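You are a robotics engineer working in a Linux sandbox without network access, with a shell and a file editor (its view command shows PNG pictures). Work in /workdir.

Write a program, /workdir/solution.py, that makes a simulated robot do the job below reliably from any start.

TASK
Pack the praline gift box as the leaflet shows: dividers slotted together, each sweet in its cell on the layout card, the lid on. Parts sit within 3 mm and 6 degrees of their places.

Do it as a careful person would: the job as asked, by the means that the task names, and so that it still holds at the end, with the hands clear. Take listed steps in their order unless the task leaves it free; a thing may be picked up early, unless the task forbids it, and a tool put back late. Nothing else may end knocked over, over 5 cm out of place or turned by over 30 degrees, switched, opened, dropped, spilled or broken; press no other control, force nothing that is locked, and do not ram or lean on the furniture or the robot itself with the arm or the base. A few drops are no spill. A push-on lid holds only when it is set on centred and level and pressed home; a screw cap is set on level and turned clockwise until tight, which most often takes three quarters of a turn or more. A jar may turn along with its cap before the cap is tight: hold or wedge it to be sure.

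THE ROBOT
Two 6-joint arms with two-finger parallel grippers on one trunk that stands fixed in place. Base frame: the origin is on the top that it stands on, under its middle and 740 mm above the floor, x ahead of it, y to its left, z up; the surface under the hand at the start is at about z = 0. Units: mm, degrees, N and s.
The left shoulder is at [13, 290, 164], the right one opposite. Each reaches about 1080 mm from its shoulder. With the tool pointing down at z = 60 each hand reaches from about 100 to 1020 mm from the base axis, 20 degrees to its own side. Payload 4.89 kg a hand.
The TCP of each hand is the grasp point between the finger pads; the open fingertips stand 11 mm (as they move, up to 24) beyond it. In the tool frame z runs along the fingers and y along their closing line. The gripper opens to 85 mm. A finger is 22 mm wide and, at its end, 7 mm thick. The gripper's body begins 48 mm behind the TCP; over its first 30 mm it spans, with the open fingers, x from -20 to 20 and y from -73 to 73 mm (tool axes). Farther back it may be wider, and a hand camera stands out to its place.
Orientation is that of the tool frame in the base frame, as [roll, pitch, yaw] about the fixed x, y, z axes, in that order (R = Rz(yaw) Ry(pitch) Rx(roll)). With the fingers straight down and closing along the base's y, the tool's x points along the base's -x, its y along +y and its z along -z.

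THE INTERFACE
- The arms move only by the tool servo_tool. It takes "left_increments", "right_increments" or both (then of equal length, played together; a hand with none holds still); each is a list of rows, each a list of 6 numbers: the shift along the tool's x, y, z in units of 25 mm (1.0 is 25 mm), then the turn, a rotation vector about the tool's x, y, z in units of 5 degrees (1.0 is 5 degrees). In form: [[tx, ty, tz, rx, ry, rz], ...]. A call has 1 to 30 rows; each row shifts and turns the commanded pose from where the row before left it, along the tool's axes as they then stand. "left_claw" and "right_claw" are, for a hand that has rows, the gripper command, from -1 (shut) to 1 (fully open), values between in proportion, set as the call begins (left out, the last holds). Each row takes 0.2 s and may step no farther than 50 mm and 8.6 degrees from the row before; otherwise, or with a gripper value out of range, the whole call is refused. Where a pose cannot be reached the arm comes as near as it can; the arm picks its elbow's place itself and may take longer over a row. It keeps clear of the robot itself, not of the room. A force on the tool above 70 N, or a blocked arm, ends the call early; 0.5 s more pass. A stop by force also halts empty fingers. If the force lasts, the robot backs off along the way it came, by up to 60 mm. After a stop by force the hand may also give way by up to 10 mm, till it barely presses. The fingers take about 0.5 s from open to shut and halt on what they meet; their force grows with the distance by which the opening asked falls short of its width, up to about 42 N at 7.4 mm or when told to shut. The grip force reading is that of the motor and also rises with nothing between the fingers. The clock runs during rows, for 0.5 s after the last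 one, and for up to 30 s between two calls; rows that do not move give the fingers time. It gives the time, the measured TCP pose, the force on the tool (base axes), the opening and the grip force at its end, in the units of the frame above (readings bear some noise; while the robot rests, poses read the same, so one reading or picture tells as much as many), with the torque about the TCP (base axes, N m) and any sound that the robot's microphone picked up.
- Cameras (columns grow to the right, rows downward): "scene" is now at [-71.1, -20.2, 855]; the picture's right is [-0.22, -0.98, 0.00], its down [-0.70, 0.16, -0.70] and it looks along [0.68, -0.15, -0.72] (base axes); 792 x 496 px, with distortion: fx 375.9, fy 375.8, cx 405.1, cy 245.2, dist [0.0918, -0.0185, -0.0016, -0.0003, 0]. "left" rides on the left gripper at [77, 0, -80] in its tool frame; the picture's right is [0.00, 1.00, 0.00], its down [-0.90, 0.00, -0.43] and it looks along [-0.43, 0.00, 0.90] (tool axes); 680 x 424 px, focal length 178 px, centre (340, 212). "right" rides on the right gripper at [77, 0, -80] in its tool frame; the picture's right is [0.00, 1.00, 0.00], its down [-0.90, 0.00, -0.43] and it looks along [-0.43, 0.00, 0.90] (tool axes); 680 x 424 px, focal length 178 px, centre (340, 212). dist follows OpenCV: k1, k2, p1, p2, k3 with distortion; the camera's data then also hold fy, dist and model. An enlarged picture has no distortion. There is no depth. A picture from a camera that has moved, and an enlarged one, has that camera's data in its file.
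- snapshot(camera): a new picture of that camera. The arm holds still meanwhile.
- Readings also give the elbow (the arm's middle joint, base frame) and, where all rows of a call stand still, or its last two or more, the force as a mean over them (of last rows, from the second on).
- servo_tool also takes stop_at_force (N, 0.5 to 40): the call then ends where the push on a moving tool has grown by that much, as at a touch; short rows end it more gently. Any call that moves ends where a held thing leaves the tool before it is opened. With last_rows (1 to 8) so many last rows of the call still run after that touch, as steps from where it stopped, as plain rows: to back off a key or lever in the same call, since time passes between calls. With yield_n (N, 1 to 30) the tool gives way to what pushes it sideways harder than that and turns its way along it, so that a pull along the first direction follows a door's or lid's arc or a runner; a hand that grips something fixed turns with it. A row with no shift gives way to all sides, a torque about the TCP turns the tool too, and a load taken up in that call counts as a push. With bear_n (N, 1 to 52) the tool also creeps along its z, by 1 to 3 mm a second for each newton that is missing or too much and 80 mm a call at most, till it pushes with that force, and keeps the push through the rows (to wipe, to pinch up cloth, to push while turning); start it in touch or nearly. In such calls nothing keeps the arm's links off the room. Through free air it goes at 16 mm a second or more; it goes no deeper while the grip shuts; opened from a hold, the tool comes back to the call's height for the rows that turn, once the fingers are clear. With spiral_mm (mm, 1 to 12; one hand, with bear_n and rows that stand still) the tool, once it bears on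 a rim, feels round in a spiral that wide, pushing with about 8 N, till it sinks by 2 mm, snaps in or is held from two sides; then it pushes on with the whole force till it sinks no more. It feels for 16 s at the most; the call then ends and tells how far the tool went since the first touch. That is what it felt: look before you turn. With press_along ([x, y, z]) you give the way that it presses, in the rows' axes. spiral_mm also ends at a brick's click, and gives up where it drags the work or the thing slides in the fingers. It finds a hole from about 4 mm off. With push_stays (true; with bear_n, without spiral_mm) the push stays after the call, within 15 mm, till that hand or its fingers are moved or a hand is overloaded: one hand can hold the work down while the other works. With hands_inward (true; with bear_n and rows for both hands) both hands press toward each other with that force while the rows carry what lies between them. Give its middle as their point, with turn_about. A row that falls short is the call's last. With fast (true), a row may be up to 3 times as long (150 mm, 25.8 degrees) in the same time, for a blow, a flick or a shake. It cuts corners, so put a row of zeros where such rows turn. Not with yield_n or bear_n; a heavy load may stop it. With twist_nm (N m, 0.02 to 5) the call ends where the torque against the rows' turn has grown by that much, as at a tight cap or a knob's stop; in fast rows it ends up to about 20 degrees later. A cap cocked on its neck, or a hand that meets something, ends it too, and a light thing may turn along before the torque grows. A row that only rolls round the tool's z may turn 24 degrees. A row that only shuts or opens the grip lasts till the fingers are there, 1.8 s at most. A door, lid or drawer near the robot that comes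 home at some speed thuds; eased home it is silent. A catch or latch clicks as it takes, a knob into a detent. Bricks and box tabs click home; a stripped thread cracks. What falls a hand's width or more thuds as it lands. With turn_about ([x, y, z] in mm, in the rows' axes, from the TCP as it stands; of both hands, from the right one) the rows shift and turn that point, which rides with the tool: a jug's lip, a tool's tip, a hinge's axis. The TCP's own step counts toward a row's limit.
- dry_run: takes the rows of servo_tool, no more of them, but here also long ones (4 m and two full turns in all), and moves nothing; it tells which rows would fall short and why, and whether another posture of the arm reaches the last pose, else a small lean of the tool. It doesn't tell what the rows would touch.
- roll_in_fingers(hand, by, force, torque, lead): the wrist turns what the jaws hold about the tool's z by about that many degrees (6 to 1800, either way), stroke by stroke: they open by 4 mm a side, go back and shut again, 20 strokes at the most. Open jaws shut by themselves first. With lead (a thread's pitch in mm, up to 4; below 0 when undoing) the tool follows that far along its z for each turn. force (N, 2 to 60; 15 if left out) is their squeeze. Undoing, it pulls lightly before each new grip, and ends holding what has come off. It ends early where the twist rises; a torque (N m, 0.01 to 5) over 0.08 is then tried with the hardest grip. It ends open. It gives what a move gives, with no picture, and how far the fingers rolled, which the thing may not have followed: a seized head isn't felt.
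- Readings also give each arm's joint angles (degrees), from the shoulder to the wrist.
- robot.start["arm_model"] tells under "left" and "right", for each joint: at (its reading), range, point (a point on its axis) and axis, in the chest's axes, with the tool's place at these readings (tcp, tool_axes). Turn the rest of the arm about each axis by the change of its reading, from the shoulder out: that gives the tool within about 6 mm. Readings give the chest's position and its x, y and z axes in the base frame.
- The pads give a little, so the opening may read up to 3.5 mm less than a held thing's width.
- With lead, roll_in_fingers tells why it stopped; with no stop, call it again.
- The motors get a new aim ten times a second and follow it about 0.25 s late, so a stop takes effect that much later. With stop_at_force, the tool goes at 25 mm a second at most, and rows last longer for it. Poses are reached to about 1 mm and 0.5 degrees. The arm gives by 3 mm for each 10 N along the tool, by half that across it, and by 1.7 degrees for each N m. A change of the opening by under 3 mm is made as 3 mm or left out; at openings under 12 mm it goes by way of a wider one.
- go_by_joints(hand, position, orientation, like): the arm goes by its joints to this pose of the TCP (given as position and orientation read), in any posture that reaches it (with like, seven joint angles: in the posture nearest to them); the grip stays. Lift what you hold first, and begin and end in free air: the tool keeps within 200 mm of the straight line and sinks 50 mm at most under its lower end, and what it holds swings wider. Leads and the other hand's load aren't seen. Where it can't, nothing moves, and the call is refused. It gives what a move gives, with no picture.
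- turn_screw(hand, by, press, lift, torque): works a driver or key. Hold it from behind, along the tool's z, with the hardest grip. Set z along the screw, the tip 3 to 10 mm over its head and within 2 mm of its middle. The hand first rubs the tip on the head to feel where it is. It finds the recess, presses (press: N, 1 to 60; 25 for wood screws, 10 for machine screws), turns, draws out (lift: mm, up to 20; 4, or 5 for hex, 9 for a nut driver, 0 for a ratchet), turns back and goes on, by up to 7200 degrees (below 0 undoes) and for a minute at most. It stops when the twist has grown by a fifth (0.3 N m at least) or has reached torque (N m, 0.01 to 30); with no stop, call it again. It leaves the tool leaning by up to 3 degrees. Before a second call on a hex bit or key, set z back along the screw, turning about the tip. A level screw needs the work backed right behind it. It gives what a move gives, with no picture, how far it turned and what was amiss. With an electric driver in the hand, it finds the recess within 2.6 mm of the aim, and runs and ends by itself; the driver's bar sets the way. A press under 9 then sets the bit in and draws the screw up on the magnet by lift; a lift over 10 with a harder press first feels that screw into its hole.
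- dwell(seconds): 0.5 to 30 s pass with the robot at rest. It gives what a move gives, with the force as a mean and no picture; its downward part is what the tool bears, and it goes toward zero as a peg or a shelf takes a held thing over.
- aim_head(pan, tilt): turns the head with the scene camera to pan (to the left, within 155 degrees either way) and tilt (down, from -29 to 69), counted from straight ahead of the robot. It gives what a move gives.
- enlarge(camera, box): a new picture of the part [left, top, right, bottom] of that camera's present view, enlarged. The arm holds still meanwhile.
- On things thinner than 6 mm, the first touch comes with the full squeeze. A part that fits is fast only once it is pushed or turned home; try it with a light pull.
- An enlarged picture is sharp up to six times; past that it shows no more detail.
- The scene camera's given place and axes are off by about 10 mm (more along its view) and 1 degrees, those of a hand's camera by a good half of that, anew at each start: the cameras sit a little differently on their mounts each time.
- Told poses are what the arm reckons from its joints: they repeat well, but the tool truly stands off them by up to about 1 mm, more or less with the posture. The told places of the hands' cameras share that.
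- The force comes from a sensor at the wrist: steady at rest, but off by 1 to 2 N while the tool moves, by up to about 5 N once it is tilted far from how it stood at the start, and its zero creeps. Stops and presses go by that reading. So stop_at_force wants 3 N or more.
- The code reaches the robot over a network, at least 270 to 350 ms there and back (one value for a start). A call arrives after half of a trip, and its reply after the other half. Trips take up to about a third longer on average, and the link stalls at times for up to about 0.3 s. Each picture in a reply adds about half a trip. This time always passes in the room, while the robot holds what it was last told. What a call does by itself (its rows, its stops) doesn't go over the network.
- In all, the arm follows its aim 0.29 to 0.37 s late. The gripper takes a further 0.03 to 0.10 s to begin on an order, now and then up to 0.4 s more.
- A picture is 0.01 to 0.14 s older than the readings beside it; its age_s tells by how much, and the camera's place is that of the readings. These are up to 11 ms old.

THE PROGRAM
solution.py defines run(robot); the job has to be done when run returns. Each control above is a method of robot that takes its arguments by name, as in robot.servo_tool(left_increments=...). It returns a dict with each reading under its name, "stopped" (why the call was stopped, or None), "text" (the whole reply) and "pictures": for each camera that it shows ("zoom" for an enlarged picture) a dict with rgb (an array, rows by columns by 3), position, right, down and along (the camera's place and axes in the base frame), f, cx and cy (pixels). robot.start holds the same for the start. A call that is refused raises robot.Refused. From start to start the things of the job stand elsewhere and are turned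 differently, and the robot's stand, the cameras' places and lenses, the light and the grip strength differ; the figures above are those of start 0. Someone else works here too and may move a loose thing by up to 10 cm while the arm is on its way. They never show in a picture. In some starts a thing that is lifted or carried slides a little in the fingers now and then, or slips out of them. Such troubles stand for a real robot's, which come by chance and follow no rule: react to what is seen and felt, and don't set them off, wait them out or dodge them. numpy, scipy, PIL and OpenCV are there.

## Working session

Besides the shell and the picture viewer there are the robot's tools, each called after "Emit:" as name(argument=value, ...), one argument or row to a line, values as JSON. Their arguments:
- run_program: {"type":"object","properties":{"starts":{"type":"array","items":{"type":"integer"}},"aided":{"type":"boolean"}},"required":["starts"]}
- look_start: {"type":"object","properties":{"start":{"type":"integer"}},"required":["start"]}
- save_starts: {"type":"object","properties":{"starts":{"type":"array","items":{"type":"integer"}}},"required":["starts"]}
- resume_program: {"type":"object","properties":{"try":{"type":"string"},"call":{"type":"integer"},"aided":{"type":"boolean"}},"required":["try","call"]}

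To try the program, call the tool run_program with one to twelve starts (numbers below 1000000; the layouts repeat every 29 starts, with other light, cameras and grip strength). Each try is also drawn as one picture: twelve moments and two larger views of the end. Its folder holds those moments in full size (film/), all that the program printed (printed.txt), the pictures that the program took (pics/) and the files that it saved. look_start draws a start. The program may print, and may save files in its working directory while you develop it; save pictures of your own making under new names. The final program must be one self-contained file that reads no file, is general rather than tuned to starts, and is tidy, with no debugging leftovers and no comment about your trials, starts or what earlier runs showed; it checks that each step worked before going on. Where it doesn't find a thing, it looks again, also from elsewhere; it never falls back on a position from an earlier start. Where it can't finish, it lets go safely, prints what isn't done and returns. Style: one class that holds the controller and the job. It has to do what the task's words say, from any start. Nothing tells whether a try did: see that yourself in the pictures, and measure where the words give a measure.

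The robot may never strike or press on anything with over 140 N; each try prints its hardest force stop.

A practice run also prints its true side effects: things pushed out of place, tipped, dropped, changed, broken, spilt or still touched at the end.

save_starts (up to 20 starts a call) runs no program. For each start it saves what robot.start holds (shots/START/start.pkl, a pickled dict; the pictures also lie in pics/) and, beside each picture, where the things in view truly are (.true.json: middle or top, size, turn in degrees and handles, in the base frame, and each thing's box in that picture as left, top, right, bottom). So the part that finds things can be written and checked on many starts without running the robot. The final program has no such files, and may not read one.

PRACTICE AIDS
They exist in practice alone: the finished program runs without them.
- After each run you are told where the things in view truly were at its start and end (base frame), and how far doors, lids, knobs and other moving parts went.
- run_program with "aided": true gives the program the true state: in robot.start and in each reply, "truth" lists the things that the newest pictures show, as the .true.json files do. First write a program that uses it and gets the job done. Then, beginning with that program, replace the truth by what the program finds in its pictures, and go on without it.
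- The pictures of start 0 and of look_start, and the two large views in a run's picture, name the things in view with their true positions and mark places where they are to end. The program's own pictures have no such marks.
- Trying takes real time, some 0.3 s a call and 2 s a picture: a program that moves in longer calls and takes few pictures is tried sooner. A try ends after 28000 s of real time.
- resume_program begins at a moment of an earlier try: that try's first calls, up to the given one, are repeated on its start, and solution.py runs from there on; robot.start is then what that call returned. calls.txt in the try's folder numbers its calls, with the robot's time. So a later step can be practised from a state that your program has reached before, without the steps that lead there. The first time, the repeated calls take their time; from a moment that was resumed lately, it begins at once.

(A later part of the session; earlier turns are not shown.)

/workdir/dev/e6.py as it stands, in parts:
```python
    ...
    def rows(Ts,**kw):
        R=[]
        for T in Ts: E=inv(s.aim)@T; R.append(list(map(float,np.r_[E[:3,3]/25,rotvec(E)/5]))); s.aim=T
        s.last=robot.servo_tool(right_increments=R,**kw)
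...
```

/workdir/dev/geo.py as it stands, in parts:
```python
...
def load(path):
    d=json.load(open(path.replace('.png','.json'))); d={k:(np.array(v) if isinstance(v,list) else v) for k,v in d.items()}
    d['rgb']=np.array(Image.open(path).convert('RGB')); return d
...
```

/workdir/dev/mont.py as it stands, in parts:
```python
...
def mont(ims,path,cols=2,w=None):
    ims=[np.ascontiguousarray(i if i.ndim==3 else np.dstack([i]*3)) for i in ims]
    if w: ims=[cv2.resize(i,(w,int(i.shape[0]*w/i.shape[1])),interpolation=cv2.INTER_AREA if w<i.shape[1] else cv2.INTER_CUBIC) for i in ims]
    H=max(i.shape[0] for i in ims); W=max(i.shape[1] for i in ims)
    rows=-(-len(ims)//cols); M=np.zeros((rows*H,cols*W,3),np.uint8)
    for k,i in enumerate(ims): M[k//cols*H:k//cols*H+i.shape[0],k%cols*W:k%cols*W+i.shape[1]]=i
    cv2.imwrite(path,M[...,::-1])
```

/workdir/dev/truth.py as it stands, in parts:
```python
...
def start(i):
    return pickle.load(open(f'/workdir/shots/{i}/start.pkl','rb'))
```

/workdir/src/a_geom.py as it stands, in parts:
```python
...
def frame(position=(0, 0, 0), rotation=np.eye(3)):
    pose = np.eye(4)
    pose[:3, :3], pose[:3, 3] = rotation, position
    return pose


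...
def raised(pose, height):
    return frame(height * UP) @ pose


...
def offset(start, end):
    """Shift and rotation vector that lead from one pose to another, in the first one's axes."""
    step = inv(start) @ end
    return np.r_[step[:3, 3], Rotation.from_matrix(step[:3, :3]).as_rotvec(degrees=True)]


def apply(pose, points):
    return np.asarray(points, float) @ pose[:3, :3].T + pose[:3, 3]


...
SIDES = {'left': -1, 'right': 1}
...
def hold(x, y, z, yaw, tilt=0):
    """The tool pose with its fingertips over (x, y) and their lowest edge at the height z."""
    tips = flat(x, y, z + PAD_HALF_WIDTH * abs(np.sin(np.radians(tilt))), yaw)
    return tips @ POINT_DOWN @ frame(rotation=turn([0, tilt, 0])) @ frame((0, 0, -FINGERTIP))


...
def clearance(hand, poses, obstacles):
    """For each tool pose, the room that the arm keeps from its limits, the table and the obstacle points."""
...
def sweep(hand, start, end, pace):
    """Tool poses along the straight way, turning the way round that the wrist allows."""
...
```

```bash
cd /workdir && for f in e8 e9 e10 p1 t6 t7 truth rectv showlog mont; do echo "#### $f"; cat dev/$f.py; done; ls shots/1 shots/1/pics; cat shots/1/pics/*scene*.true.json | head -c 5000
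```

```text
#### e8
def run(robot):
    s=Lab(robot,'right')
    try: job(s)
    finally: s.save()
def job(s):
    s.up(340-s.aim[2,3]); s.go(frame([740,-300,300],down(180)))
    B=s.calibrate(s.tru('gift box'),[(90,150,60,0),(5,90,50,0),(90,80,40,0),(180,90,40,20),(180,70,40,0)])
    BM=boxm(); dz=frame((0,0,B[2,3]-2))
    D=[s.tru('long divider',0),s.tru('long divider',1),s.tru('short divider',0),s.tru('short divider',1)]
    rack=([block((-75,75),(-90,90),(0,10.5),SLATE)],flat(750,-415,0,90))
    goals=[flat(0,18,4,180),flat(0,-24,4,180),flat(-21,13.5,4,90),flat(21,13.5,4,90)]
    inbox=[]
    for k,(T,G) in enumerate(zip(D,goals)):
      long=k<2; M=divm(long); T=dz@T
      if long: T=T@flat(0,0,0,180); hold=flat(0,0,34,0)@FLIP
      else: hold=flat(-16.5,0,34,180)@FLIP
      for attempt in range(3):
        s.go(frame((0,0,40))@T@hold,gap=20)
        v=s.look(apply(T,[0,0,15]),220,'rack')
        f=fit([v],M,T,(0,1,5),(3,3,2),[rack],SLATE); T=f.T; print('divider',show(T),f.support,f.rms)
        s.go(frame((0,0,15))@T@hold); s.go(T@hold,pace=5)
        g=s.grip(0); H=inv(s.pose())@T; print(' H',g,show(H))
        H=frame([H[0,3],0,H[2,3]],inv(hold)[:3,:3])
        if s.up(20,pace=4) or s.up(30): s.look(tag='lost'); continue
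        print(' gap',s.last[s.h+'_finger_gap'],s.last[s.h+'_grip_force'])
        s.go(frame((0,0,50))@B@G@inv(H)); s.go(frame((0,0,25))@B@G@inv(H))
        v=s.look(apply(s.pose(),[40,0,40]),200,'hover')
        f=fit([v],BM,B,(0,1,5),(3,3,2),[(M,s.pose()@H)]+[(m,B@g) for m,g in inbox]); B=f.T; print(' box',show(B),f.support,f.rms)
        s.settle(frame((0,0,15.5 if long else 21))@B@G@inv(H),tol=(.5,.3,.6,9,9,.2))
        s.look(apply(s.pose(),[(61.5 if long else 28.5),0,25]),50,'end')
        st=s.go(frame((0,0,-2.5))@B@G@inv(H),pace=1,stop_at_force=6); print(' in',bool(st),show(inv(B@G)@s.pose()@H),s.F())
        s.go(s.aim,extra=3,bear_n=10); print(' press',show(inv(B@G)@s.pose()@H),s.F()); s.aim=s.pose()
        print(' open',s.grip(14)); s.up(40)
        inbox.append((M,G)); s.look(apply(B,[0,0,10]),260,'after')
        break
#### e9
def run(robot):
    s=Lab(robot,'right'); s.mount=twist(np.array([-2.9,-5.36,6.83,0.56,0.5,0.84]))
    try: job(s)
    finally: s.save()
def job(s):
    B=flat(760.12,-201.32,1.13,84.26)
    S={'dark':(685.5,36,90,-42,39,27,14),'white':(747.7,-17.8,90,0,39,23,15),'raspberry':(681.8,98.2,89,42,39,27,13),'pistachio':(732.5,92.5,105,-42,-3,27,16),'foiled':(680.8,-33,72,0,-3,27,15),'blueberry':(734.7,37,93,42,-3,25,16),'marzipan':(795.7,15.2,98,0,-44,20,16)}
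    s.go(frame([750,-200,100],down(180)))
    for n,(x,y,yaw,u,v,w,tip) in S.items():
        T=flat(x,y,2.2,yaw); a={'blueberry':67.5,'marzipan':0}.get(n,90)
        hold=flat(0,0,tip+23.8,a)@FLIP; G=flat(u,v,4,0)
        s.go(frame((0,0,55))@T@hold,gap=w+12); s.look(apply(T,[0,0,12]),90,'pre')
        s.go(frame((0,0,15))@T@hold); s.go(T@hold,pace=5)
        g=s.grip(w-3); H=inv(s.pose())@T
        s.up(20,pace=5); s.up(30); s.look(apply(s.pose()@H,[0,0,12]),70,'held')
        s.go(frame((0,0,50))@B@G@hold); s.go(frame((0,0,30))@B@G@hold)
        v=s.look(apply(B,[0,0,10]),230,'hover')
        k=s.settle(frame((0,0,21-tip))@B@G@hold,tol=(.6,.6,.5,9,9,9),quiet=True)
        g2=s.last['right_finger_gap'],s.last['right_grip_force']; F=s.F()
        s.grip(w+5); s.up(40,pace=10); s.look(apply(B@G,[0,0,10]),120,'after')
        t=s.tru(n+(' bar' if n=='marzipan' else ' praline'))
        print(n,g,g2,F,'->',show(inv(s.tru('gift box')@G)@t))
    s.go(frame((0,0,90))@B@flat(0,0,0,90)@frame((-70,0,0))@FLIP,gap=85); s.look(apply(B,[0,0,20]),230,'all')
    R=down(180,(0,25,0))
    for y in (-10,60):
        s.go(frame([680,y,170],R)); s.look([560,y+20,130],120,'leaf'); s.look([560,y+50,130],120,'leaf')
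#### e10
def lidm(a=68.5,b=65.5,H=33,rw=8,rt=.15):
    return [block((-a+rt,a-rt),(-b+rt,b-rt),(0,H),WINE),block((-a,a),(-rw,rw),(0,H+rt),GOLD),block((-rw,rw),(-b,b),(0,H+rt),GOLD)]
def run(robot):
    s=Lab(robot,'right'); s.mount=twist(np.array([-2.9,-5.36,6.83,0.56,0.5,0.84]))
    try: job(s)
    finally: s.save()
def job(s):
    B=flat(759.3,-201,1.13,84.2)
    s.go(frame([750,-50,150],down(180)))
    S={'foiled':(680.8,-33.7,72,0,-3,27,11)}
    for n,(x,y,yaw,u,v,w,tip) in S.items():
        T=flat(x,y,2.2,yaw); a=90
        hold=flat(0,0,tip+23.8,a)@FLIP; G=flat(u,v,4,0)
        s.go(frame((0,0,55))@T@hold,gap=w+12)
        s.go(frame((0,0,15))@T@hold); s.go(T@hold,pace=5)
        g=[s.grip(k) for k in (24,21,18,0,24)]; H=inv(s.pose())@T
        s.up(20,pace=5); s.up(30); s.look(apply(s.pose()@H,[0,0,12]),70,'held')
        s.go(frame((0,0,50))@B@G@hold); s.go(frame((0,0,30))@B@G@hold)
        k=s.settle(frame((0,0,21-tip))@B@G@hold,tol=(.6,.6,.5,9,9,9),quiet=True)
        s.grip(w+5); s.up(40,pace=10); s.look(apply(B@G,[0,0,10]),120,'after')
        print(n,g,'->',show(inv(s.tru('gift box')@G)@s.tru('foiled praline')))
    s.go(frame((0,0,100))@B@flat(0,0,0,180)@frame((-40,0,0))@FLIP,gap=40)
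    v=s.look(apply(B,[0,0,20]),230,'box'); f=fit([v],boxm(),B,(0,1,5),(3,3,2)); B=f.T; print('box',show(B),f.support)
    T=flat(790,-634,-.8,85); hold=flat(0,0,38+23.8,180)@FLIP
    s.go(frame((0,0,70))@T@hold)
    v=s.look(apply(T,[0,0,20]),230,'lid'); f=fit([v],lidm(),T,(0,1,5),(3,3,2),ground=(.8,.8,.8)); T=f.T; print('lid',show(T),f.support)
    s.go(frame((0,0,20))@T@hold); s.go(T@hold,pace=5); print(s.grip(0),s.F()); H=inv(s.pose())@T
    s.up(60,pace=10); print('F',s.F(),s.last['right_finger_gap'])
    v=s.look(apply(s.pose()@H,[0,0,30]),260,'held'); f=fit([v],lidm(),s.pose()@H,range(6),ground=(.8,.8,.8)); print('held',show(inv(H)@inv(s.pose())@f.T),f.support)
    s.go(frame((0,0,60))@B@inv(H)); s.look(tag='over'); s.go(frame((0,0,35))@B@inv(H)); s.look(tag='over')
    s.settle(frame((0,0,30))@B@inv(H),tol=(.4,.4,.6,9,9,.3))
    st=s.go(frame((0,0,-1))@B@inv(H),pace=1,stop_at_force=6); print(bool(st),show(inv(B)@s.pose()@H),s.F())
    for f in (5,15,30):
        s.go(s.aim,extra=3,bear_n=f); print(' press',show(inv(B)@s.pose()@H),s.F(),s.last['text'][-200:].split('\n')[-1]); s.aim=s.pose()
    s.up(8); s.grip(35); s.up(60); s.look(apply(B,[0,0,30]),260,'done'); print(show(inv(s.tru('gift box'))@s.tru('ribboned lid')))
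#### p1
exec(open('../src/a_geom.py').read())
from truth import *
import kin
def obst(T):
    P=[]
    for o,u,w,hw,L in kin.stands(T):
        P+=[o+w*L+np.linspace(-hw,hw,int(hw/6))[:,None]*u]+[o+w*l+np.linspace(-hw,hw,int(hw/14))[:,None]*u for l in np.arange(L-30,20,-30)]
    return np.vstack(P)
if __name__=='__main__':
  S=obst(truth(9)); d=np.array([np.cos(np.radians(-10)),np.sin(np.radians(-10)),0])
  import kin2
  print([clearance('left',[frame(np.array([60,420,58])+r*d,kin2.lean(-10,42)@kin.pose(160))],S).round(1) for r in(940,960,970,980)])
  for i in range(29):
    T=truth(i); S=obst(T); tr=lambda t:flat(*t['centre'][:2],t['foot_top_z'][0],t['yaw'])
    B=tr([t for t in T if t['name']=='gift box'][0]); hand='left' if B[1,3]>0 else 'right'
    cell=dict(dark=(-42,39),white=(0,39),raspberry=(42,39),pistachio=(-42,-3),foiled=(0,-3),blueberry=(42,-3),marzipan=(0,-43.6))
    line=f'{i} {hand[0]} '
    for t in T:
        n=t['name'].split()[0]
        if n in cell:
            G=B@flat(*cell[n],11); ys={'white':range(0,360,90),'blueberry':np.arange(22.5,360,45),'marzipan':(0,180)}.get(n,range(0,360,30)); xs=(0,); z=13
        elif n=='long': G=B@flat(0,18,4); ys=(0,180); xs=(0,); z=10
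        elif n=='short': G=B@flat(21,13.5,4,90); ys=(0,180); xs=(-16.5,25.5); z=10
        elif n=='ribboned': G=B@flat(0,0,4); ys=(0,180); xs=(0,); z=38
        else: continue
        opts=[(x,y,k) for x in xs for y in ys for k in(0,10,-10,20,-20,30,-30)]
        P=np.array([[raised(A@hold(x,0,z,y,k),h) for A in(tr(t),G) for h in(0,45)] for x,y,k in opts])
        c=clearance(hand,P.reshape(-1,4,4),S).reshape(-1,4).min(1)
        sc=np.minimum(c,25)-.4*np.abs([o[2] for o in opts]); j=sc.argmax()
        if c[j]<25 or opts[j][2]: line+=f' {n[:5]}{opts[j]}:{c[j]:.0f}'
    print(line.replace('np.float64',''))
#### t6
from t2 import *
from truth import *
T,M=pickle.load(open('cal7.pkl','rb'))
V=[make_view(l['pic'],M) for l in L if l['tag']=='sweets']
TR={t['name'].split()[0]:t for t in truth(1)}
COL=dict(dark=(.2,.13,.1),foiled=(.7,.5,.1),raspberry=(.85,.35,.5),pistachio=(.45,.65,.28),blueberry=(.25,.33,.7))
ims=[]
for n,col in COL.items():
    t=TR[n]; Ts=flat(t['centre'][0]-.3,t['centre'][1]+.3,2.2,t['yaw'])
    zs=np.array([0,2,8,12,15,18,20.5,22.5,24.]); r=np.array([13.5,13.5,13.5,13.2,12.3,10.8,8.8,6.3,3])
    if n in('pistachio','blueberry'): zs=np.array([0,2,10,17,20,23.]); r=np.array([13.5,13.5,13.5,13.5,13,11.5])
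    N=8 if n=='blueberry' else 24
    Vs=[v for v in V if inside(v,project(v,Ts[:3,3]+[0,0,12]),40)]
    for it in range(8):
        P=[lathe(list(zip(r,zs)),col,N)]
        cs=[matches(contour(v,P,Ts,(),TAN,1.),1.5 if it<3 else .7) for v in Vs]
        def res(x):
            out=[]
            for c in cs:
                rad=unit(c.pts*[1,1,0]); p=c.pts+rad*np.interp(c.pts[:,2],zs,x[2:])[:,None]+[x[0],x[1],0]
                out.append(((project(c.view,apply(Ts,p))-c.found)*c.normal).sum(1)/c.px)
            return np.concatenate(out)
        w=np.concatenate([c.weight for c in cs]); x=solve(res,w,2+len(zs),.6,np.full(2+len(zs),3.))
        r=r+x[2:]; Ts=Ts@frame((x[0],x[1],0))
    print(n,len(Vs),Ts[:3,3],dict(zip(zs.tolist(),r.round(1).tolist())))
    for c in sorted(cs,key=lambda c:-np.median(c.px))[:4]:
        im=draw(c,Ts); uv=project(c.view,Ts[:3,3]+[0,0,12]); w=int(np.median(c.px)*24)
        ims.append(cv2.resize(cv2.getRectSubPix(im,(2*w,2*w),tuple(uv)),(300,300),interpolation=cv2.INTER_CUBIC))
mont(ims,'a.png',4)
#### t7
from t2 import *
from rectv import *
T,M=pickle.load(open('cal7.pkl','rb'))
V=[make_view(l['pic'],M) for l in L if l['tag']=='lid']
def lid(a=68.5,b=65.5,H=33,rw=8,rt=.5):
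    return [block((-a+rt,a-rt),(-b+rt,b-rt),(0,H),WINE),block((-a,a),(-rw,rw),(0,H+rt),GOLD),block((-rw,rw),(-b,b),(0,H+rt),GOLD)]
T=flat(790,-634,-.8,85)
for H in (31,32,33,34,35):
  for a,b in ((68.5,65.5),(69,66)):
    f=fit(V[:4],lid(a,b,H),T,(0,1,5),(3,3,2),ground=(.8,.8,.8)); print(H,a,f.T[:3,3],yaw_of(f.T).round(2),f.support.round(2),f.rms.round(3))
T=fit(V[:4],lid(),T,(0,1,5),(3,3,2),ground=(.8,.8,.8)).T
ims=[rectv(V[1],T@frame((0,0,33)),(-75,75),(-20,20),8),rectv(V[1],T@frame((0,0,50)),(-75,75),(-20,20),8),rectv(V[3],T@frame((0,-9,0),turn([90,0,0])),(-75,75),(20,60),8),rectv(V[4],T@frame((0,65,0),turn([90,0,0])),(-75,75),(-2,38),8)]
mont(ims,'a.png',1)
#### truth
import json, pickle, numpy as np
def truth(i):
    T={}
    for cam in ['scene','left','right']:
        for t in json.load(open(f'/workdir/shots/{i}/pics/000_{cam}.true.json'))['things']:
            T[(t['name'],tuple(t['centre']))]=t
    return [T[k] for k in sorted(T)]
def start(i):
    return pickle.load(open(f'/workdir/shots/{i}/start.pkl','rb'))
#### rectv
from vis import *
def rectv(v,T,xr,yr,s,grid=5):
    xs=np.arange(xr[0],xr[1],1/s); ys=np.arange(yr[1],yr[0],-1/s)
    X,Y=np.meshgrid(xs,ys); P=apply(T,np.stack([X,Y,0*X],-1))
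    im=cv2.remap(v.rgb,project(v,P).astype(np.float32),None,cv2.INTER_CUBIC)
    im=np.clip(im*1.0,0,255).astype(np.uint8)
    if grid:
        for x in np.arange(np.ceil(xr[0]/grid)*grid,xr[1],grid):
            for y in np.arange(np.ceil(yr[0]/grid)*grid,yr[1],grid):
                cv2.circle(im,(int(round((x-xr[0])*s)),int(round((yr[1]-y)*s))),1,(255,0,0) if x==0 or y==0 else (0,255,255),-1)
    return im
def side(p,yaw): return flat(*p,yaw)@frame(R=turn([90,0,0]))
#### showlog
import sys,pickle,glob
from mont import *
run=sys.argv[1]; tags=sys.argv[2].split(',') if len(sys.argv)>2 else None
L=pickle.load(open(glob.glob(f'/workdir/runs/{int(run):03d}_*/log.pkl')[0],'rb'))
S=[l for l in L if tags is None or tags==['all'] or l['tag'] in tags]
if len(sys.argv)>3: a,b=map(int,sys.argv[3].split(':')); S=S[a:b]
cols=int(sys.argv[4]) if len(sys.argv)>4 else 3
mont([l['pic']['rgb'] for l in S],'/workdir/dev/a.png',cols,min(680,1600//cols)); print([l['tag'] for l in S])
#### mont
import sys, numpy as np, cv2
def mont(ims,path,cols=2,w=None):
    ims=[np.ascontiguousarray(i if i.ndim==3 else np.dstack([i]*3)) for i in ims]
    if w: ims=[cv2.resize(i,(w,int(i.shape[0]*w/i.shape[1])),interpolation=cv2.INTER_AREA if w<i.shape[1] else cv2.INTER_CUBIC) for i in ims]
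    H=max(i.shape[0] for i in ims); W=max(i.shape[1] for i in ims)
    rows=-(-len(ims)//cols); M=np.zeros((rows*H,cols*W,3),np.uint8)
    for k,i in enumerate(ims): M[k//cols*H:k//cols*H+i.shape[0],k%cols*W:k%cols*W+i.shape[1]]=i
    cv2.imwrite(path,M[...,::-1])
shots/1:
pics
start.pkl

shots/1/pics:
000_left.json
000_left.png
000_left.true.json
000_right.json
000_right.png
000_right.true.json
000_scene.json
000_scene.png
000_scene.true.json
{"time_s": 0.0, "things": [{"name": "gift box", "centre": [761.0, -202.0, 11.0], "size": [138.0, 132.0, 18.0], "yaw": 85.0, "tilt": 0, "foot_top_z": [2.0, 20.0], "box": [404, 264, 492, 349]}, {"name": "long divider", "centre": [728.0, -415.0, 15.0], "size": [123.0, 2.0, 20.0], "yaw": 90.0, "tilt": 0, "foot_top_z": [5.0, 25.0], "box": [285, 281, 359, 286]}, {"name": "short divider", "centre": [816.0, -415.0, 15.0], "size": [90.0, 2.0, 20.0], "yaw": 90.0, "tilt": 0, "foot_top_z": [5.0, 25.0], "box": [291, 333, 347, 337]}, {"name": "long divider", "centre": [684.0, -415.0, 15.0], "size": [123.0, 2.0, 20.0], "yaw": 90.0, "tilt": 0, "foot_top_z": [5.0, 25.0], "box": [287, 256, 360, 261]}, {"name": "short divider", "centre": [772.0, -415.0, 15.0], "size": [90.0, 2.0, 20.0], "yaw": 90.0, "tilt": 0, "foot_top_z": [5.0, 25.0], "box": [293, 307, 349, 311]}, {"name": "dark praline", "centre": [686.0, 36.0, 16.0], "size": [27.0, 27.0, 25.0], "yaw": 90.0, "tilt": 0, "foot_top_z": [3.0, 28.0], "box": [577, 256, 596, 273]}, {"name": "white praline", "centre": [748.0, -18.0, 15.0], "size": [23.0, 23.0, 24.0], "yaw": 90.0, "tilt": 0, "foot_top_z": [3.0, 27.0], "box": [551, 289, 568, 306]}, {"name": "raspberry praline", "centre": [682.0, 98.0, 16.0], "size": [27.0, 27.0, 25.0], "yaw": 89.0, "tilt": 0, "foot_top_z": [3.0, 28.0], "box": [613, 254, 632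, 272]}, {"name": "pistachio praline", "centre": [733.0, 92.0, 15.0], "size": [27.0, 27.0, 24.0], "yaw": 105.0, "tilt": 0, "foot_top_z": [3.0, 27.0], "box": [614, 281, 635, 300]}, {"name": "foiled praline", "centre": [681.0, -33.0, 16.0], "size": [27.0, 27.0, 25.0], "yaw": 72.0, "tilt": 0, "foot_top_z": [3.0, 28.0], "box": [538, 252, 555, 270]}, {"name": "blueberry praline", "centre": [735.0, 37.0, 15.0], "size": [27.0, 27.0, 24.0], "yaw": 93.0, "tilt": 0, "foot_top_z": [3.0, 27.0], "box": [581, 281, 601, 301]}, {"name": "marzipan bar", "centre": [796.0, 15.0, 15.0], "size": [100.0, 20.0, 24.0], "yaw": 98.0, "tilt": 0, "foot_top_z": [3.0, 27.0], "box": [550, 316, 615, 337]}, {"name": "ribboned lid", "centre": [790.0, -634.0, 26.0], "size": [137.0, 131.0, 51.0], "yaw": 85.0, "tilt": 0, "foot_top_z": [0.0, 51.0], "box": [127, 274, 238, 366]}, {"name": "layout card", "centre": [482.0, -425.0, 89.0], "size": [220.0, 133.0, 179.0], "yaw": 70.0, "tilt": 0, "foot_top_z": [0.0, 179.0], "box": [255, 66, 394, 208]}, {"name": "praline leaflet", "centre": [530.0, -67.0, 133.0], "size": [420.0, 193.0, 265.0], "yaw": 91.0, "tilt": 0, "foot_top_z": [0.0, 265.0], "box": [405, 63, 699, 233]}]}
```

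View /workdir/start0/pics/000_scene.png

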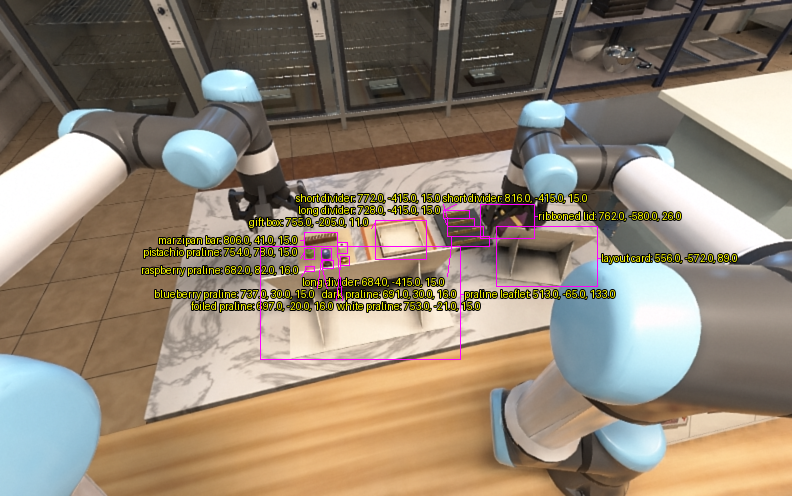

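```bash
cd /workdir && python3 dev/showlog.py 007 box,guide,rack,lid,sweets 0:12 3 ; ls runs/007_start1 runs/016_start1
```

```text
['box', 'box', 'box', 'box', 'box', 'box', 'box', 'box', 'box', 'box', 'box', 'box']
runs/007_start1:
calls.txt
film
film.png
log.pkl
pics
printed.txt
solution.py

runs/016_start1:
calls.txt
film
film.png
log.pkl
pics
printed.txt
solution.py
```

```bash
cd /workdir && python3 - <<'E'
import sys,pickle
sys.path.insert(0,'dev')
from mont import *
L=pickle.load(open('runs/007_start1/log.pkl','rb'))
print([(i,l['tag']) for i,l in enumerate(L)])
tags={}
for l in L: tags.setdefault(l['tag'],[]).append(l)
S=[tags['box'][0],tags['box'][3],tags['rack'][0],tags['rack'][2],tags['lid'][0],tags['lid'][3],tags['sweets'][0],tags['sweets'][2],tags['sweets'][4]]
mont([l['pic']['rgb'] for l in S],'dev/a.png',3,560)
E
```

```text
[(0, 'box'), (1, 'box'), (2, 'box'), (3, 'box'), (4, 'box'), (5, 'box'), (6, 'box'), (7, 'box'), (8, 'box'), (9, 'box'), (10, 'box'), (11, 'box'), (12, 'guide'), (13, 'guide'), (14, 'rack'), (15, 'rack'), (16, 'rack'), (17, 'rack'), (18, 'rack'), (19, 'rack'), (20, 'lid'), (21, 'lid'), (22, 'lid'), (23, 'lid'), (24, 'lid'), (25, 'sweets'), (26, 'sweets'), (27, 'sweets'), (28, 'sweets'), (29, 'sweets'), (30, 'sweets'), (31, 'sweets'), (32, 'sweets'), (33, 'sweets'), (34, 'sweets'), (35, 'sweets'), (36, 'sweets'), (37, 'sweets'), (38, 'sweets'), (39, 'sweets'), (40, 'sweets'), (41, 'sweets'), (42, 'sweets'), (43, 'sweets'), (44, 'sweets'), (45, 'sweets'), (46, 'sweets'), (47, 'sweets'), (48, 'sweets'), (49, 'sweets')]
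```

View /workdir/dev/a.png

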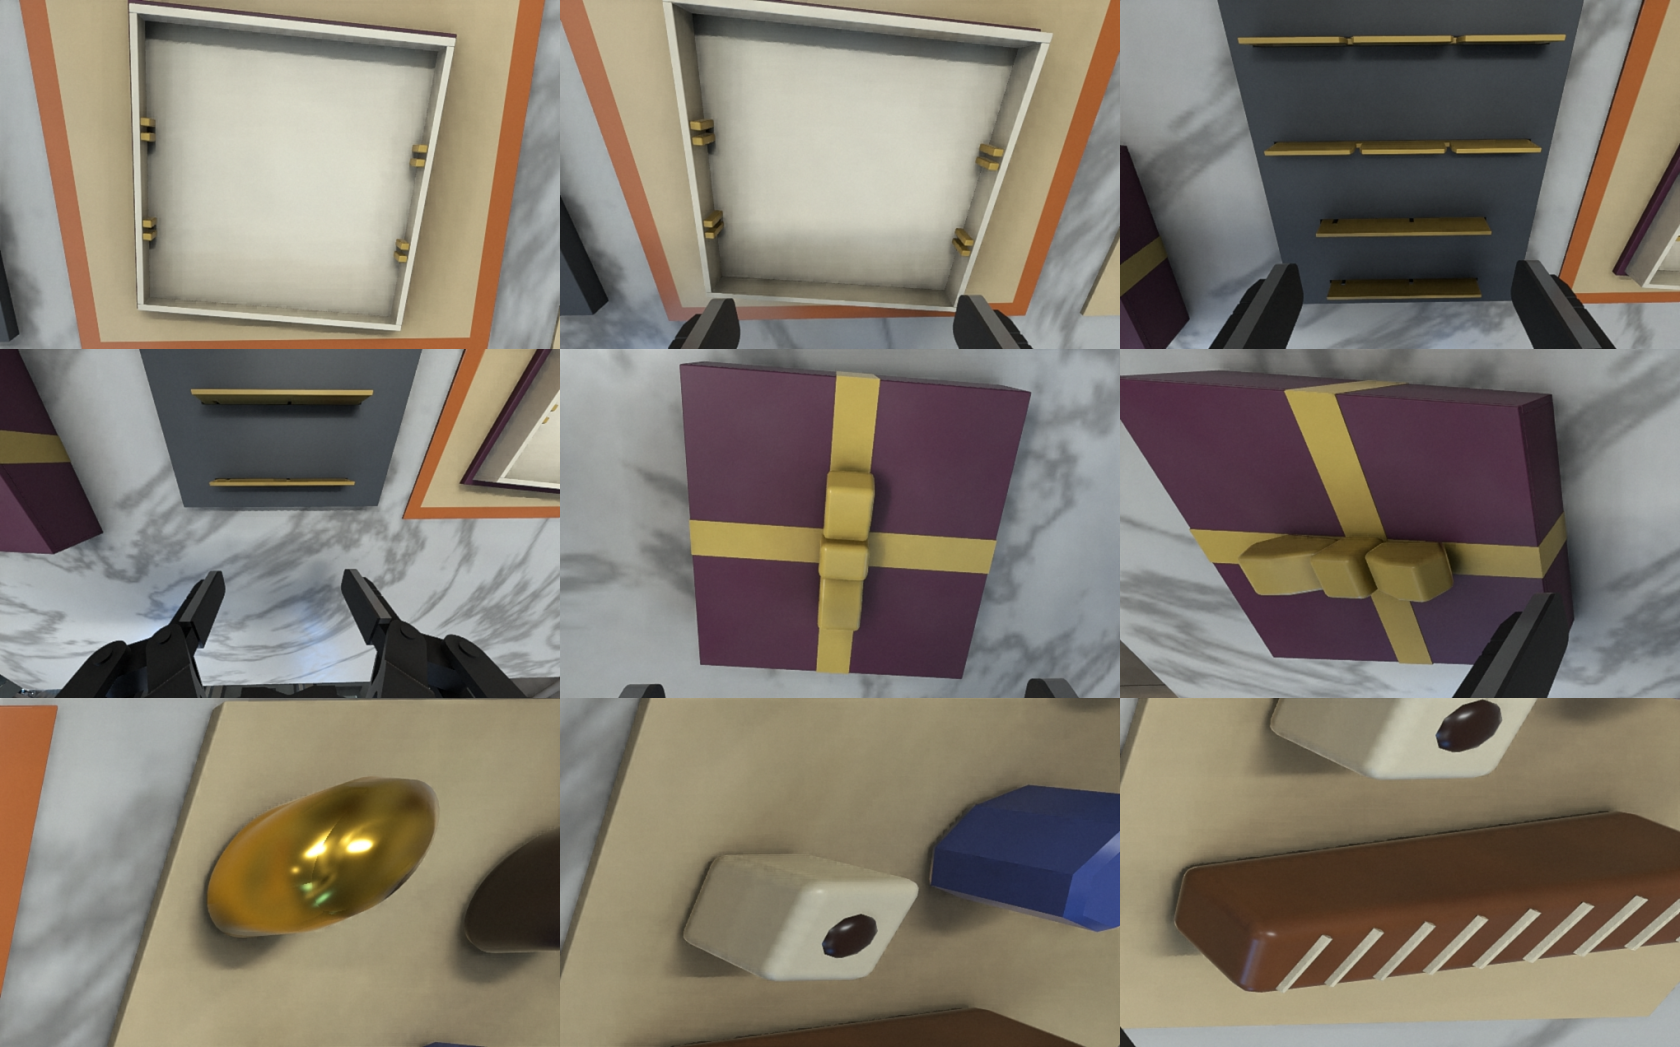

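```bash
cd /workdir && cat dev/kin.py | sed -n 1,80p; cat dev/lr3.py; cat runs/015_start1/printed.txt | head -30; python3 - <<'E'
import pickle
s=pickle.load(open('/workdir/shots/3/start.pkl','rb'))
print(s.keys()); print(s['text'][:3000]); print({k:(v if k!='rgb' else v.shape) for k,v in s['pictures']['scene'].items()})
E
```

```text
import numpy as np
from scipy.spatial.transform import Rotation as Rot
from truth import *
Z=np.array([0,0,1.])
def pose(yaw,tilt=0):
    return Rot.from_euler('z',yaw,degrees=True).as_matrix()@np.diag([1.,-1,-1])@Rot.from_euler('y',tilt,degrees=True).as_matrix()
def posture(hand,p,R):
    s=1 if hand=='right' else -1
    B=np.array([60,-420*s,164.]); z=R[:,2]
    W=p-242*z; d=W-B; r=np.hypot(*d[:2])
    if r<140: return None
    phi=np.arctan2(d[1],d[0])-np.arcsin(s*134/r)
    e=np.array([np.cos(phi),np.sin(phi),0]); n=np.array([-e[1],e[0],0])
    a5=np.cross(z,n); a5/=np.linalg.norm(a5)
    W2=W-100*a5; rr=(W2-B)@e; h=W2[2]-B[2]; D=np.hypot(rr,h)
    if D>812 or D<125: return None
    a=np.arctan2(h,rr)+np.arccos((425**2+D*D-392**2)/(2*425*D))
    E=B+425*(np.cos(a)*e+np.sin(a)*Z); W1=W2-s*127*n
    psi=np.degrees(np.arctan2(np.cross(a5,-R[:,0])@z,-a5@R[:,0]))
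    caps=[(B+s*138*n,E+s*138*n,55),(E+s*140*n,E+s*15*n,62),(E+s*7*n,W1,45),(W1,W2,45),(W2-20*a5,W,45),(W-15*z,p-85*z,45),(p-35*z+55*R[:,1],p-35*z-55*R[:,1],22),(p-95*z+77*R[:,0],p-95*z+50*R[:,0],30)]
    return caps,psi,D,90-np.degrees(a)
def stands(T):
    out=[]
    for t in T:
        if t['name'] in('praline leaflet','layout card'):
            a=np.radians(t['yaw']); u=np.array([np.cos(a),np.sin(a),0]); v=np.array([-u[1],u[0],0])
            o=np.r_[t['centre'][:2],0]-v*t['size'][1]/2; H=t['size'][2]
            out.append((o,u,v*.5+Z*.866,t['size'][0]/2,H/.866))
    return out
def clear(caps,S):
    best=(1e9,-1)
    for k,(a,b,r) in enumerate(caps):
        P=a+np.linspace(0,1,20)[:,None]*(b-a)
        for o,u,w,hw,L in S:
            q=o+np.clip((P-o)@u,-hw,hw)[:,None]*u+np.clip((P-o)@w,0,L)[:,None]*w
            best=min(best,(np.linalg.norm(P-q,axis=1).min()-r,k))
    return best
if __name__=='__main__':
  for i in range(29):
    T=truth(i); S=stands(T)
    for hand in (['right'] if i in(0,1,2,4,7,8,11,12,13,15,21,23) else ['left']):
        line=f'{i} {hand[0]} '
        for t in T:
            if t['name'] in('praline leaflet','layout card','stamp leaflet'): continue
            p=np.r_[t['centre'][:2],62 if 'lid' in t['name'] else 40]
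            yaws=[t['yaw'],t['yaw']+180] if ('praline' not in t['name']) else np.arange(0,360,45)+t['yaw']
            res=None
            for tilt in (0,5,10,15,20,25,30,35,40,45,50,55,60,65,70):
                for y in yaws:
                    for sg in (1,-1):
                        o=posture(hand,p,pose(y,sg*tilt))
                        if o and abs(o[1])<170:
                            c=clear(o[0],S)
                            if c[0]>25 and (res is None or c[0]>res[1]): res=(tilt,c[0],c[1])
                if res: break
            if res is None: line+=f" {t['name'][:7]}:NO"
            elif res[0]>0 or res[1]<50: line+=f" {t['name'][:7]}:{res[0]}deg/{res[1]:.0f}/{res[2]}"
        print(line)
from kin2 import *
import itertools
for i in (6,9,14,16,17,18,19,20,22,25,27,28):
    T=truth(i); S=stands(T); lid=[t for t in T if 'lid' in t['name']][0]; c=np.r_[lid['centre'][:2],0]; y=lid['yaw']-180
    u=np.array([np.cos(np.radians(y)),np.sin(np.radians(y)),0]); v=np.array([-u[1],u[0],0]); d=c[:2]-[60,420]; brg=np.degrees(np.arctan2(d[1],d[0]))
    out=[]
    for m in (6,12,20):
        best=(-999,)
        for a,b in itertools.product((-1,0,1),(-1,0,1)):
          p=c+a*(68.5-m)*u+b*(65.5-m)*v+Z*33
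          for az in range(-40,41,10):
            for t in range(26,62,4):
                R=lean(brg+az,t)@pose(brg+az+180)
                J=joints('left',p-R[:,2]*23.8-R[:,0]*9,R)
                if J:
                    k=slabclear(J,S)
                    if k.min()>best[0]: best=(round(k.min()),int(k.argmin()),a,b,az,t)
        out.append(best)
    # farthest divider
    p=np.array([941+11.7,283-11.7,16]); best=(-999,)
    for off in ():
      p=np.array([941-off*.707,283+off*.707,16]); b2=[]
      for t in (0,10,20,30):
        R=lean(-45,t)@pose(135); J=joints('left',p-R[:,2]*23.8,R); b2.append(round(slabclear(J,S).min()) if J else None)
      out.append(b2)
    print(i,round(np.hypot(*d)),round(brg),round(y-brg),out)
dark (25.6, 3.6) (25.6, 4.0) [-0.3 -0.1  0. ] -> [ 0.71 -0.1   0.  ] [ 0.  0. -0.]
white (21.6, 4.8) (21.6, 4.5) [-1.2 -0.5  0.3] -> [-0.1  0.2  0. ] [ 0.  0. -0.]
raspberry (25.6, 5.7) (25.6, 5.2) [-0.6 -0.5 -0.9] -> [0.09 0.62 0.  ] [0. 0. 1.]
pistachio (25.9, 5.2) (25.9, 5.5) [-0.6  0.5 -0.8] -> [ 0.23 -1.39  0.  ] [ 0.  0. -0.]
foiled (24.8, 0.6) (24.4, 0.0) [-0.4 -0.1 -0.6] -> [158.72 100.12  -3.  ] [  0.   0. -11.]
blueberry (24.4, 9.5) (24.4, 9.7) [-0.8 -0.2  0.2] -> [0.5  0.43 0.  ] [0. 0. 2.]
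marzipan (19.2, 6.4) (19.2, 6.7) [-1.  -0.3 -0.2] -> [-0.37 -0.28  0.  ] [ 0.  0. -0.]
dict_keys(['stopped', 'text', 'clock', 'left_position', 'left_orientation', 'left_force', 'left_torque', 'left_finger_gap', 'left_grip_force', 'left_joint angles', 'left_elbow', 'right_position', 'right_orientation', 'right_force', 'right_torque', 'right_finger_gap', 'right_grip_force', 'right_joint angles', 'right_elbow', 'chest position', 'chest axes', 'pictures', 'arm_model'])
clock: 0.0
left_position: [480.9, 384.1, 304.7]
left_orientation: [-180.0, 0.1, -180.0]
left_force: [0.0, 0.0, 0.0]
left_torque: [0.0, 0.0, 0.0]
left_finger_gap: 85.1
left_grip_force: 0.0
left_joint angles: [-13.7, -12.3, 0.0, 107.1, 94.8, 90.0, -13.6]
left_elbow: [-25.8, 391.9, 578.8]
right_position: [557.3, -59.5, 242.9]
right_orientation: [179.8, -0.1, 179.9]
right_force: [0.0, 0.0, 0.0]
right_torque: [0.0, 0.0, 0.0]
right_finger_gap: 85.1
right_grip_force: 0.1
right_joint angles: [23.3, 16.0, 0.0, 86.9, 103.0, 89.8, 23.3]
right_elbow: [164.8, -367.0, 573.0]
chest position: [0.1, -0.1, 164.0]
chest axes: [[1.0, -0.0004, 0.0], [0.0004, 1.0, 0.0], [0.0, 0.0, 1.0]]
{'position': array([-12.3, 768.1, 671.3]), 'right': array([-0.8328, -0.5536,  0.    ]), 'down': array([-0.3673,  0.5525, -0.7482]), 'along': array([ 0.4143, -0.6231, -0.6634]), 'f': 575.5, 'cx': 405.1, 'cy': 245.2, 'fy': 575.3, 'dist': array([ 0.0918, -0.0185, -0.0016, -0.0003,  0.    ]), 'model': 'radial', 'age_s': 0.099, 'rgb': (496, 792, 3)}
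```

```bash
cd /workdir && ls src dev | head -70 && cat > dev/s1.py <<'E'
import pickle
class S:
    def __init__(s,robot): s.r=robot; s.state=robot.start; s.log=[]; s.truth={}
    def pose(s,h): return frame(s.state[h+'_position'],Rotation.from_euler('xyz',s.state[h+'_orientation'],degrees=True).as_matrix())
    def go(s,h,G):
        P=[s.pose(h)]+sweep(h,s.pose(h),G,45); rows=[(offset(a,b)/([25]*3+[5]*3)).tolist() for a,b in zip(P,P[1:])]
        while rows:
            s.state=s.r.servo_tool(**{h+'_increments':rows[:30]}); rows=rows[30:]
            if s.state['stopped']: print('STOP',s.state['stopped'])
        e=offset(G,s.pose(h))
        if abs(e).max()>3: print('OFF',h,e.round(1))
    def pic(s,cam,tag,box=None):
        r=s.r.enlarge(camera=cam,box=box) if box else s.r.snapshot(camera=cam)
        s.log.append(dict(tag=tag,cam=cam,pic=r['pictures']['zoom' if box else cam],truth=r.get('truth'))); return r.get('truth')
def run(robot):
    s=S(robot); T=list(robot.start['truth'])
    for h in SIDES:
        s.go(h,raised(s.pose(h),420-s.pose(h)[2,3]))
    for h in SIDES:
        s.go(h,hold(520,-330*SIDES[h],420,180))
    for c in ('left','right','scene'): T+=s.pic(c,'high')
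    b=[t for t in T if t['name']=='gift box'][0]; h='left' if b['centre'][1]>0 else 'right'; o='left' if h=='right' else 'right'
    s.go(o,hold(450,-560*SIDES[o],400,180))
    for k in (0,1):
        opts=[]
        for yaw in (b['yaw']+90+180*k,):
            for tilt in (0,10,20,-10):
                P=hold(*b['centre'][:2],340,yaw,tilt); P[:2,3]-=apply(P,[77,0,-80])[:2]-b['centre'][:2]
                opts.append(P)
        c=clearance(h,opts,[]); print(c.round())
        if c.max()<5: continue
        s.go(h,opts[int(np.argmax(c>=5))])
        s.pic(h,'over%d'%k)
        if k==0 or 1:
            s.pic(h,'over%dL'%k,[0,0,340,212]); s.pic(h,'over%dR'%k,[340,0,680,212])
    pickle.dump(s.log,open('log.pkl','wb'))
E
cat src/a_geom.py dev/s1.py > solution.py
```

```text
dev:
a.png
b.png
cal7.pkl
e1.py
e10.py
e11.py
e2.py
e3.py
e4.py
e5.py
e6.py
e7.py
e8.py
e9.py
explib.py
geo.py
kin.py
kin2.py
kinlib.py
lab.py
lidreach.py
lr2.py
lr3.py
m0.png
m12.png
m18.png
m24.png
m6.png
mont.py
p1.py
plot.py
rectv.py
showlog.py
t1.py
t2.py
t3.py
t4.py
t5.py
t6.py
t7.py
truth.py
vis.py

src:
a_geom.py
```

Emit:
run_program(
  starts=[29,32,35],
  aided=true,
)

```text
start 29: the program ran to its end; ended at 15 s after 12 calls; force stops 0; side effects: none; picture: runs/018_start29/film.png
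truly, at the start (base frame, mm): gift box middle [755.0, -205.0, 11.0], turned 90.0 degrees; long divider middle [728.0, -415.0, 15.0], turned 90.0 degrees; short divider middle [816.0, -415.0, 15.0], turned 90.0 degrees; long divider middle [684.0, -415.0, 15.0], turned 90.0 degrees; short divider middle [772.0, -415.0, 15.0], turned 90.0 degrees; dark praline middle [691.0, 30.0, 16.0], turned 83.0 degrees; white praline middle [753.0, -21.0, 15.0], turned 103.0 degrees; raspberry praline middle [682.0, 82.0, 16.0], turned 94.0 degrees; pistachio praline middle [754.0, 78.0, 15.0], turned 86.0 degrees; foiled praline middle [697.0, -20.0, 16.0], turned 94.0 degrees; blueberry praline middle [737.0, 30.0, 15.0], turned 93.0 degrees; marzipan bar middle [806.0, 41.0, 15.0], turned 91.0 degrees; ribboned lid middle [762.0, -580.0, 26.0], turned 97.0 degrees; praline leaflet middle [513.0, -65.0, 133.0], turned 89.0 degrees; layout card middle [556.0, -572.0, 89.0], turned 67.0 degrees
truly, at the end (base frame, mm): gift box middle [755.0, -205.0, 11.0], turned 90.0 degrees; long divider middle [728.0, -415.0, 15.0], turned 90.0 degrees; short divider middle [816.0, -415.0, 15.0], turned 90.0 degrees; long divider middle [684.0, -415.0, 15.0], turned 90.0 degrees; short divider middle [772.0, -415.0, 15.0], turned 90.0 degrees; dark praline middle [691.0, 30.0, 16.0], turned 83.0 degrees; white praline middle [753.0, -21.0, 15.0], turned 103.0 degrees; raspberry praline middle [682.0, 82.0, 16.0], turned 94.0 degrees; pistachio praline middle [754.0, 78.0, 15.0], turned 86.0 degrees; foiled praline middle [697.0, -20.0, 16.0], turned 94.0 degrees; blueberry praline middle [737.0, 30.0, 15.0], turned 93.0 degrees; marzipan bar middle [806.0, 41.0, 15.0], turned 91.0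 degrees; ribboned lid middle [762.0, -580.0, 26.0], turned 97.0 degrees
[-10. -42. -69.  23.]
[-8. -7. -7. -9.]

start 32: the program ran to its end; ended at 24 s after 16 calls; force stops 0; side effects: none; picture: runs/018_start32/film.png
truly, at the start (base frame, mm): gift box middle [363.0, 52.0, 11.0], turned -88.0 degrees; long divider middle [372.0, 265.0, 15.0], turned -90.0 degrees; short divider middle [284.0, 265.0, 15.0], turned -90.0 degrees; long divider middle [416.0, 265.0, 15.0], turned -90.0 degrees; short divider middle [328.0, 265.0, 15.0], turned -90.0 degrees; dark praline middle [415.0, -176.0, 16.0], turned -90.0 degrees; white praline middle [363.0, -139.0, 15.0], turned -88.0 degrees; raspberry praline middle [413.0, -230.0, 16.0], turned -99.0 degrees; pistachio praline middle [360.0, -242.0, 15.0], turned -65.0 degrees; foiled praline middle [410.0, -110.0, 16.0], turned -89.0 degrees; blueberry praline middle [365.0, -186.0, 15.0], turned -100.0 degrees; marzipan bar middle [300.0, -167.0, 15.0], turned -93.0 degrees; ribboned lid middle [299.0, 455.0, 26.0], turned -115.0 degrees; praline leaflet middle [605.0, -25.0, 133.0], turned -95.0 degrees; layout card middle [520.0, 438.0, 89.0], turned -98.0 degrees
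truly, at the end (base frame, mm): gift box middle [363.0, 52.0, 11.0], turned -88.0 degrees; long divider middle [372.0, 265.0, 15.0], turned -90.0 degrees; short divider middle [284.0, 265.0, 15.0], turned -90.0 degrees; long divider middle [416.0, 265.0, 15.0], turned -90.0 degrees; short divider middle [328.0, 265.0, 15.0], turned -90.0 degrees; dark praline middle [415.0, -176.0, 16.0], turned -90.0 degrees; white praline middle [363.0, -139.0, 15.0], turned -88.0 degrees; raspberry praline middle [413.0, -230.0, 16.0], turned -99.0 degrees; pistachio praline middle [360.0, -242.0, 15.0], turned -65.0 degrees; foiled praline middle [410.0, -110.0, 16.0], turned -89.0 degrees; blueberry praline middle [365.0, -186.0, 15.0], turned -100.0 degrees; marzipan bar middle [300.0, -167.0, 15.0], turned -93.0 degrees; ribboned lid middle [299.0, 455.0, 26.0], turned -115.0 degrees; praline leaflet middle [605.0, -25.0, 133.0], turned -95.0 degrees
[96. 96. 96. 89.]
[96. 96. 96. 96.]

start 35: the program ran to its end; ended at 27 s after 16 calls; force stops 0; side effects: none; picture: runs/018_start35/film.png
truly, at the start (base frame, mm): gift box middle [732.0, 390.0, 11.0], turned 135.0 degrees; long divider middle [879.0, 221.0, 15.0], turned 135.0 degrees; short divider middle [941.0, 283.0, 15.0], turned 135.0 degrees; long divider middle [848.0, 190.0, 15.0], turned 135.0 degrees; short divider middle [910.0, 252.0, 15.0], turned 135.0 degrees; dark praline middle [534.0, 505.0, 16.0], turned 135.0 degrees; white praline middle [605.0, 509.0, 15.0], turned 134.0 degrees; raspberry praline middle [492.0, 547.0, 16.0], turned 141.0 degrees; pistachio praline middle [535.0, 569.0, 15.0], turned 138.0 degrees; foiled praline middle [575.0, 463.0, 16.0],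 turned 138.0 degrees; blueberry praline middle [580.0, 551.0, 15.0], turned 135.0 degrees; marzipan bar middle [614.0, 578.0, 15.0], turned 132.0 degrees; ribboned lid middle [1010.0, 85.0, 26.0], turned 162.0 degrees; praline leaflet middle [476.0, 327.0, 133.0], turned 129.0 degrees
truly, at the end (base frame, mm): gift box middle [732.0, 390.0, 11.0], turned 135.0 degrees; long divider middle [879.0, 221.0, 15.0], turned 135.0 degrees; short divider middle [941.0, 283.0, 15.0], turned 135.0 degrees; long divider middle [848.0, 190.0, 15.0], turned 135.0 degrees; short divider middle [910.0, 252.0, 15.0], turned 135.0 degrees; dark praline middle [534.0, 505.0, 16.0], turned 135.0 degrees; white praline middle [605.0, 509.0, 15.0], turned 134.0 degrees; raspberry praline middle [492.0, 547.0, 16.0], turned 141.0 degrees; pistachio praline middle [535.0, 569.0, 15.0], turned 138.0 degrees; foiled praline middle [575.0, 463.0, 16.0], turned 138.0 degrees; blueberry praline middle [580.0, 551.0, 15.0], turned 135.0 degrees; marzipan bar middle [614.0, 578.0, 15.0], turned 132.0 degrees; ribboned lid middle [1010.0, 85.0, 26.0], turned 162.0 degrees; praline leaflet middle [476.0, 327.0, 133.0], turned 129.0 degrees; stamp body middle [530.0, -601.0, 37.0], turned -45.0 degrees; stamp leaflet middle [706.0, -425.0, 133.0], turned -45.0 degrees
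[52. 27.  7. 79.]
[91. 95. 96. 85.]
```

```bash
cd /workdir && cat > dev/showlog.py <<'E'
import sys,pickle,glob
sys.path.insert(0,'/workdir/dev')
from mont import *
run=sys.argv[1]; tags=sys.argv[2].split(',') if len(sys.argv)>2 else None
S=[]
for f in sorted(glob.glob(f'/workdir/runs/{run}*/log.pkl')):
    L=pickle.load(open(f,'rb')); S+=[l for l in L if 'pic' in l and (tags is None or tags==['all'] or l['tag'] in tags)]
if len(sys.argv)>3: a,b=map(int,sys.argv[3].split(':')); S=S[a:b]
cols=int(sys.argv[4]) if len(sys.argv)>4 else 3
mont([l['pic']['rgb'] for l in S],'/workdir/dev/a.png',cols,min(680,1680//cols)); print([l['tag'] for l in S])
E
python3 dev/showlog.py 018 high,over0,over1,over0L 0:15 3
```

```text
['high', 'high', 'high', 'over0', 'over0L', 'high', 'high', 'high', 'over0', 'over0L', 'over1', 'high', 'high', 'high', 'over0']
```

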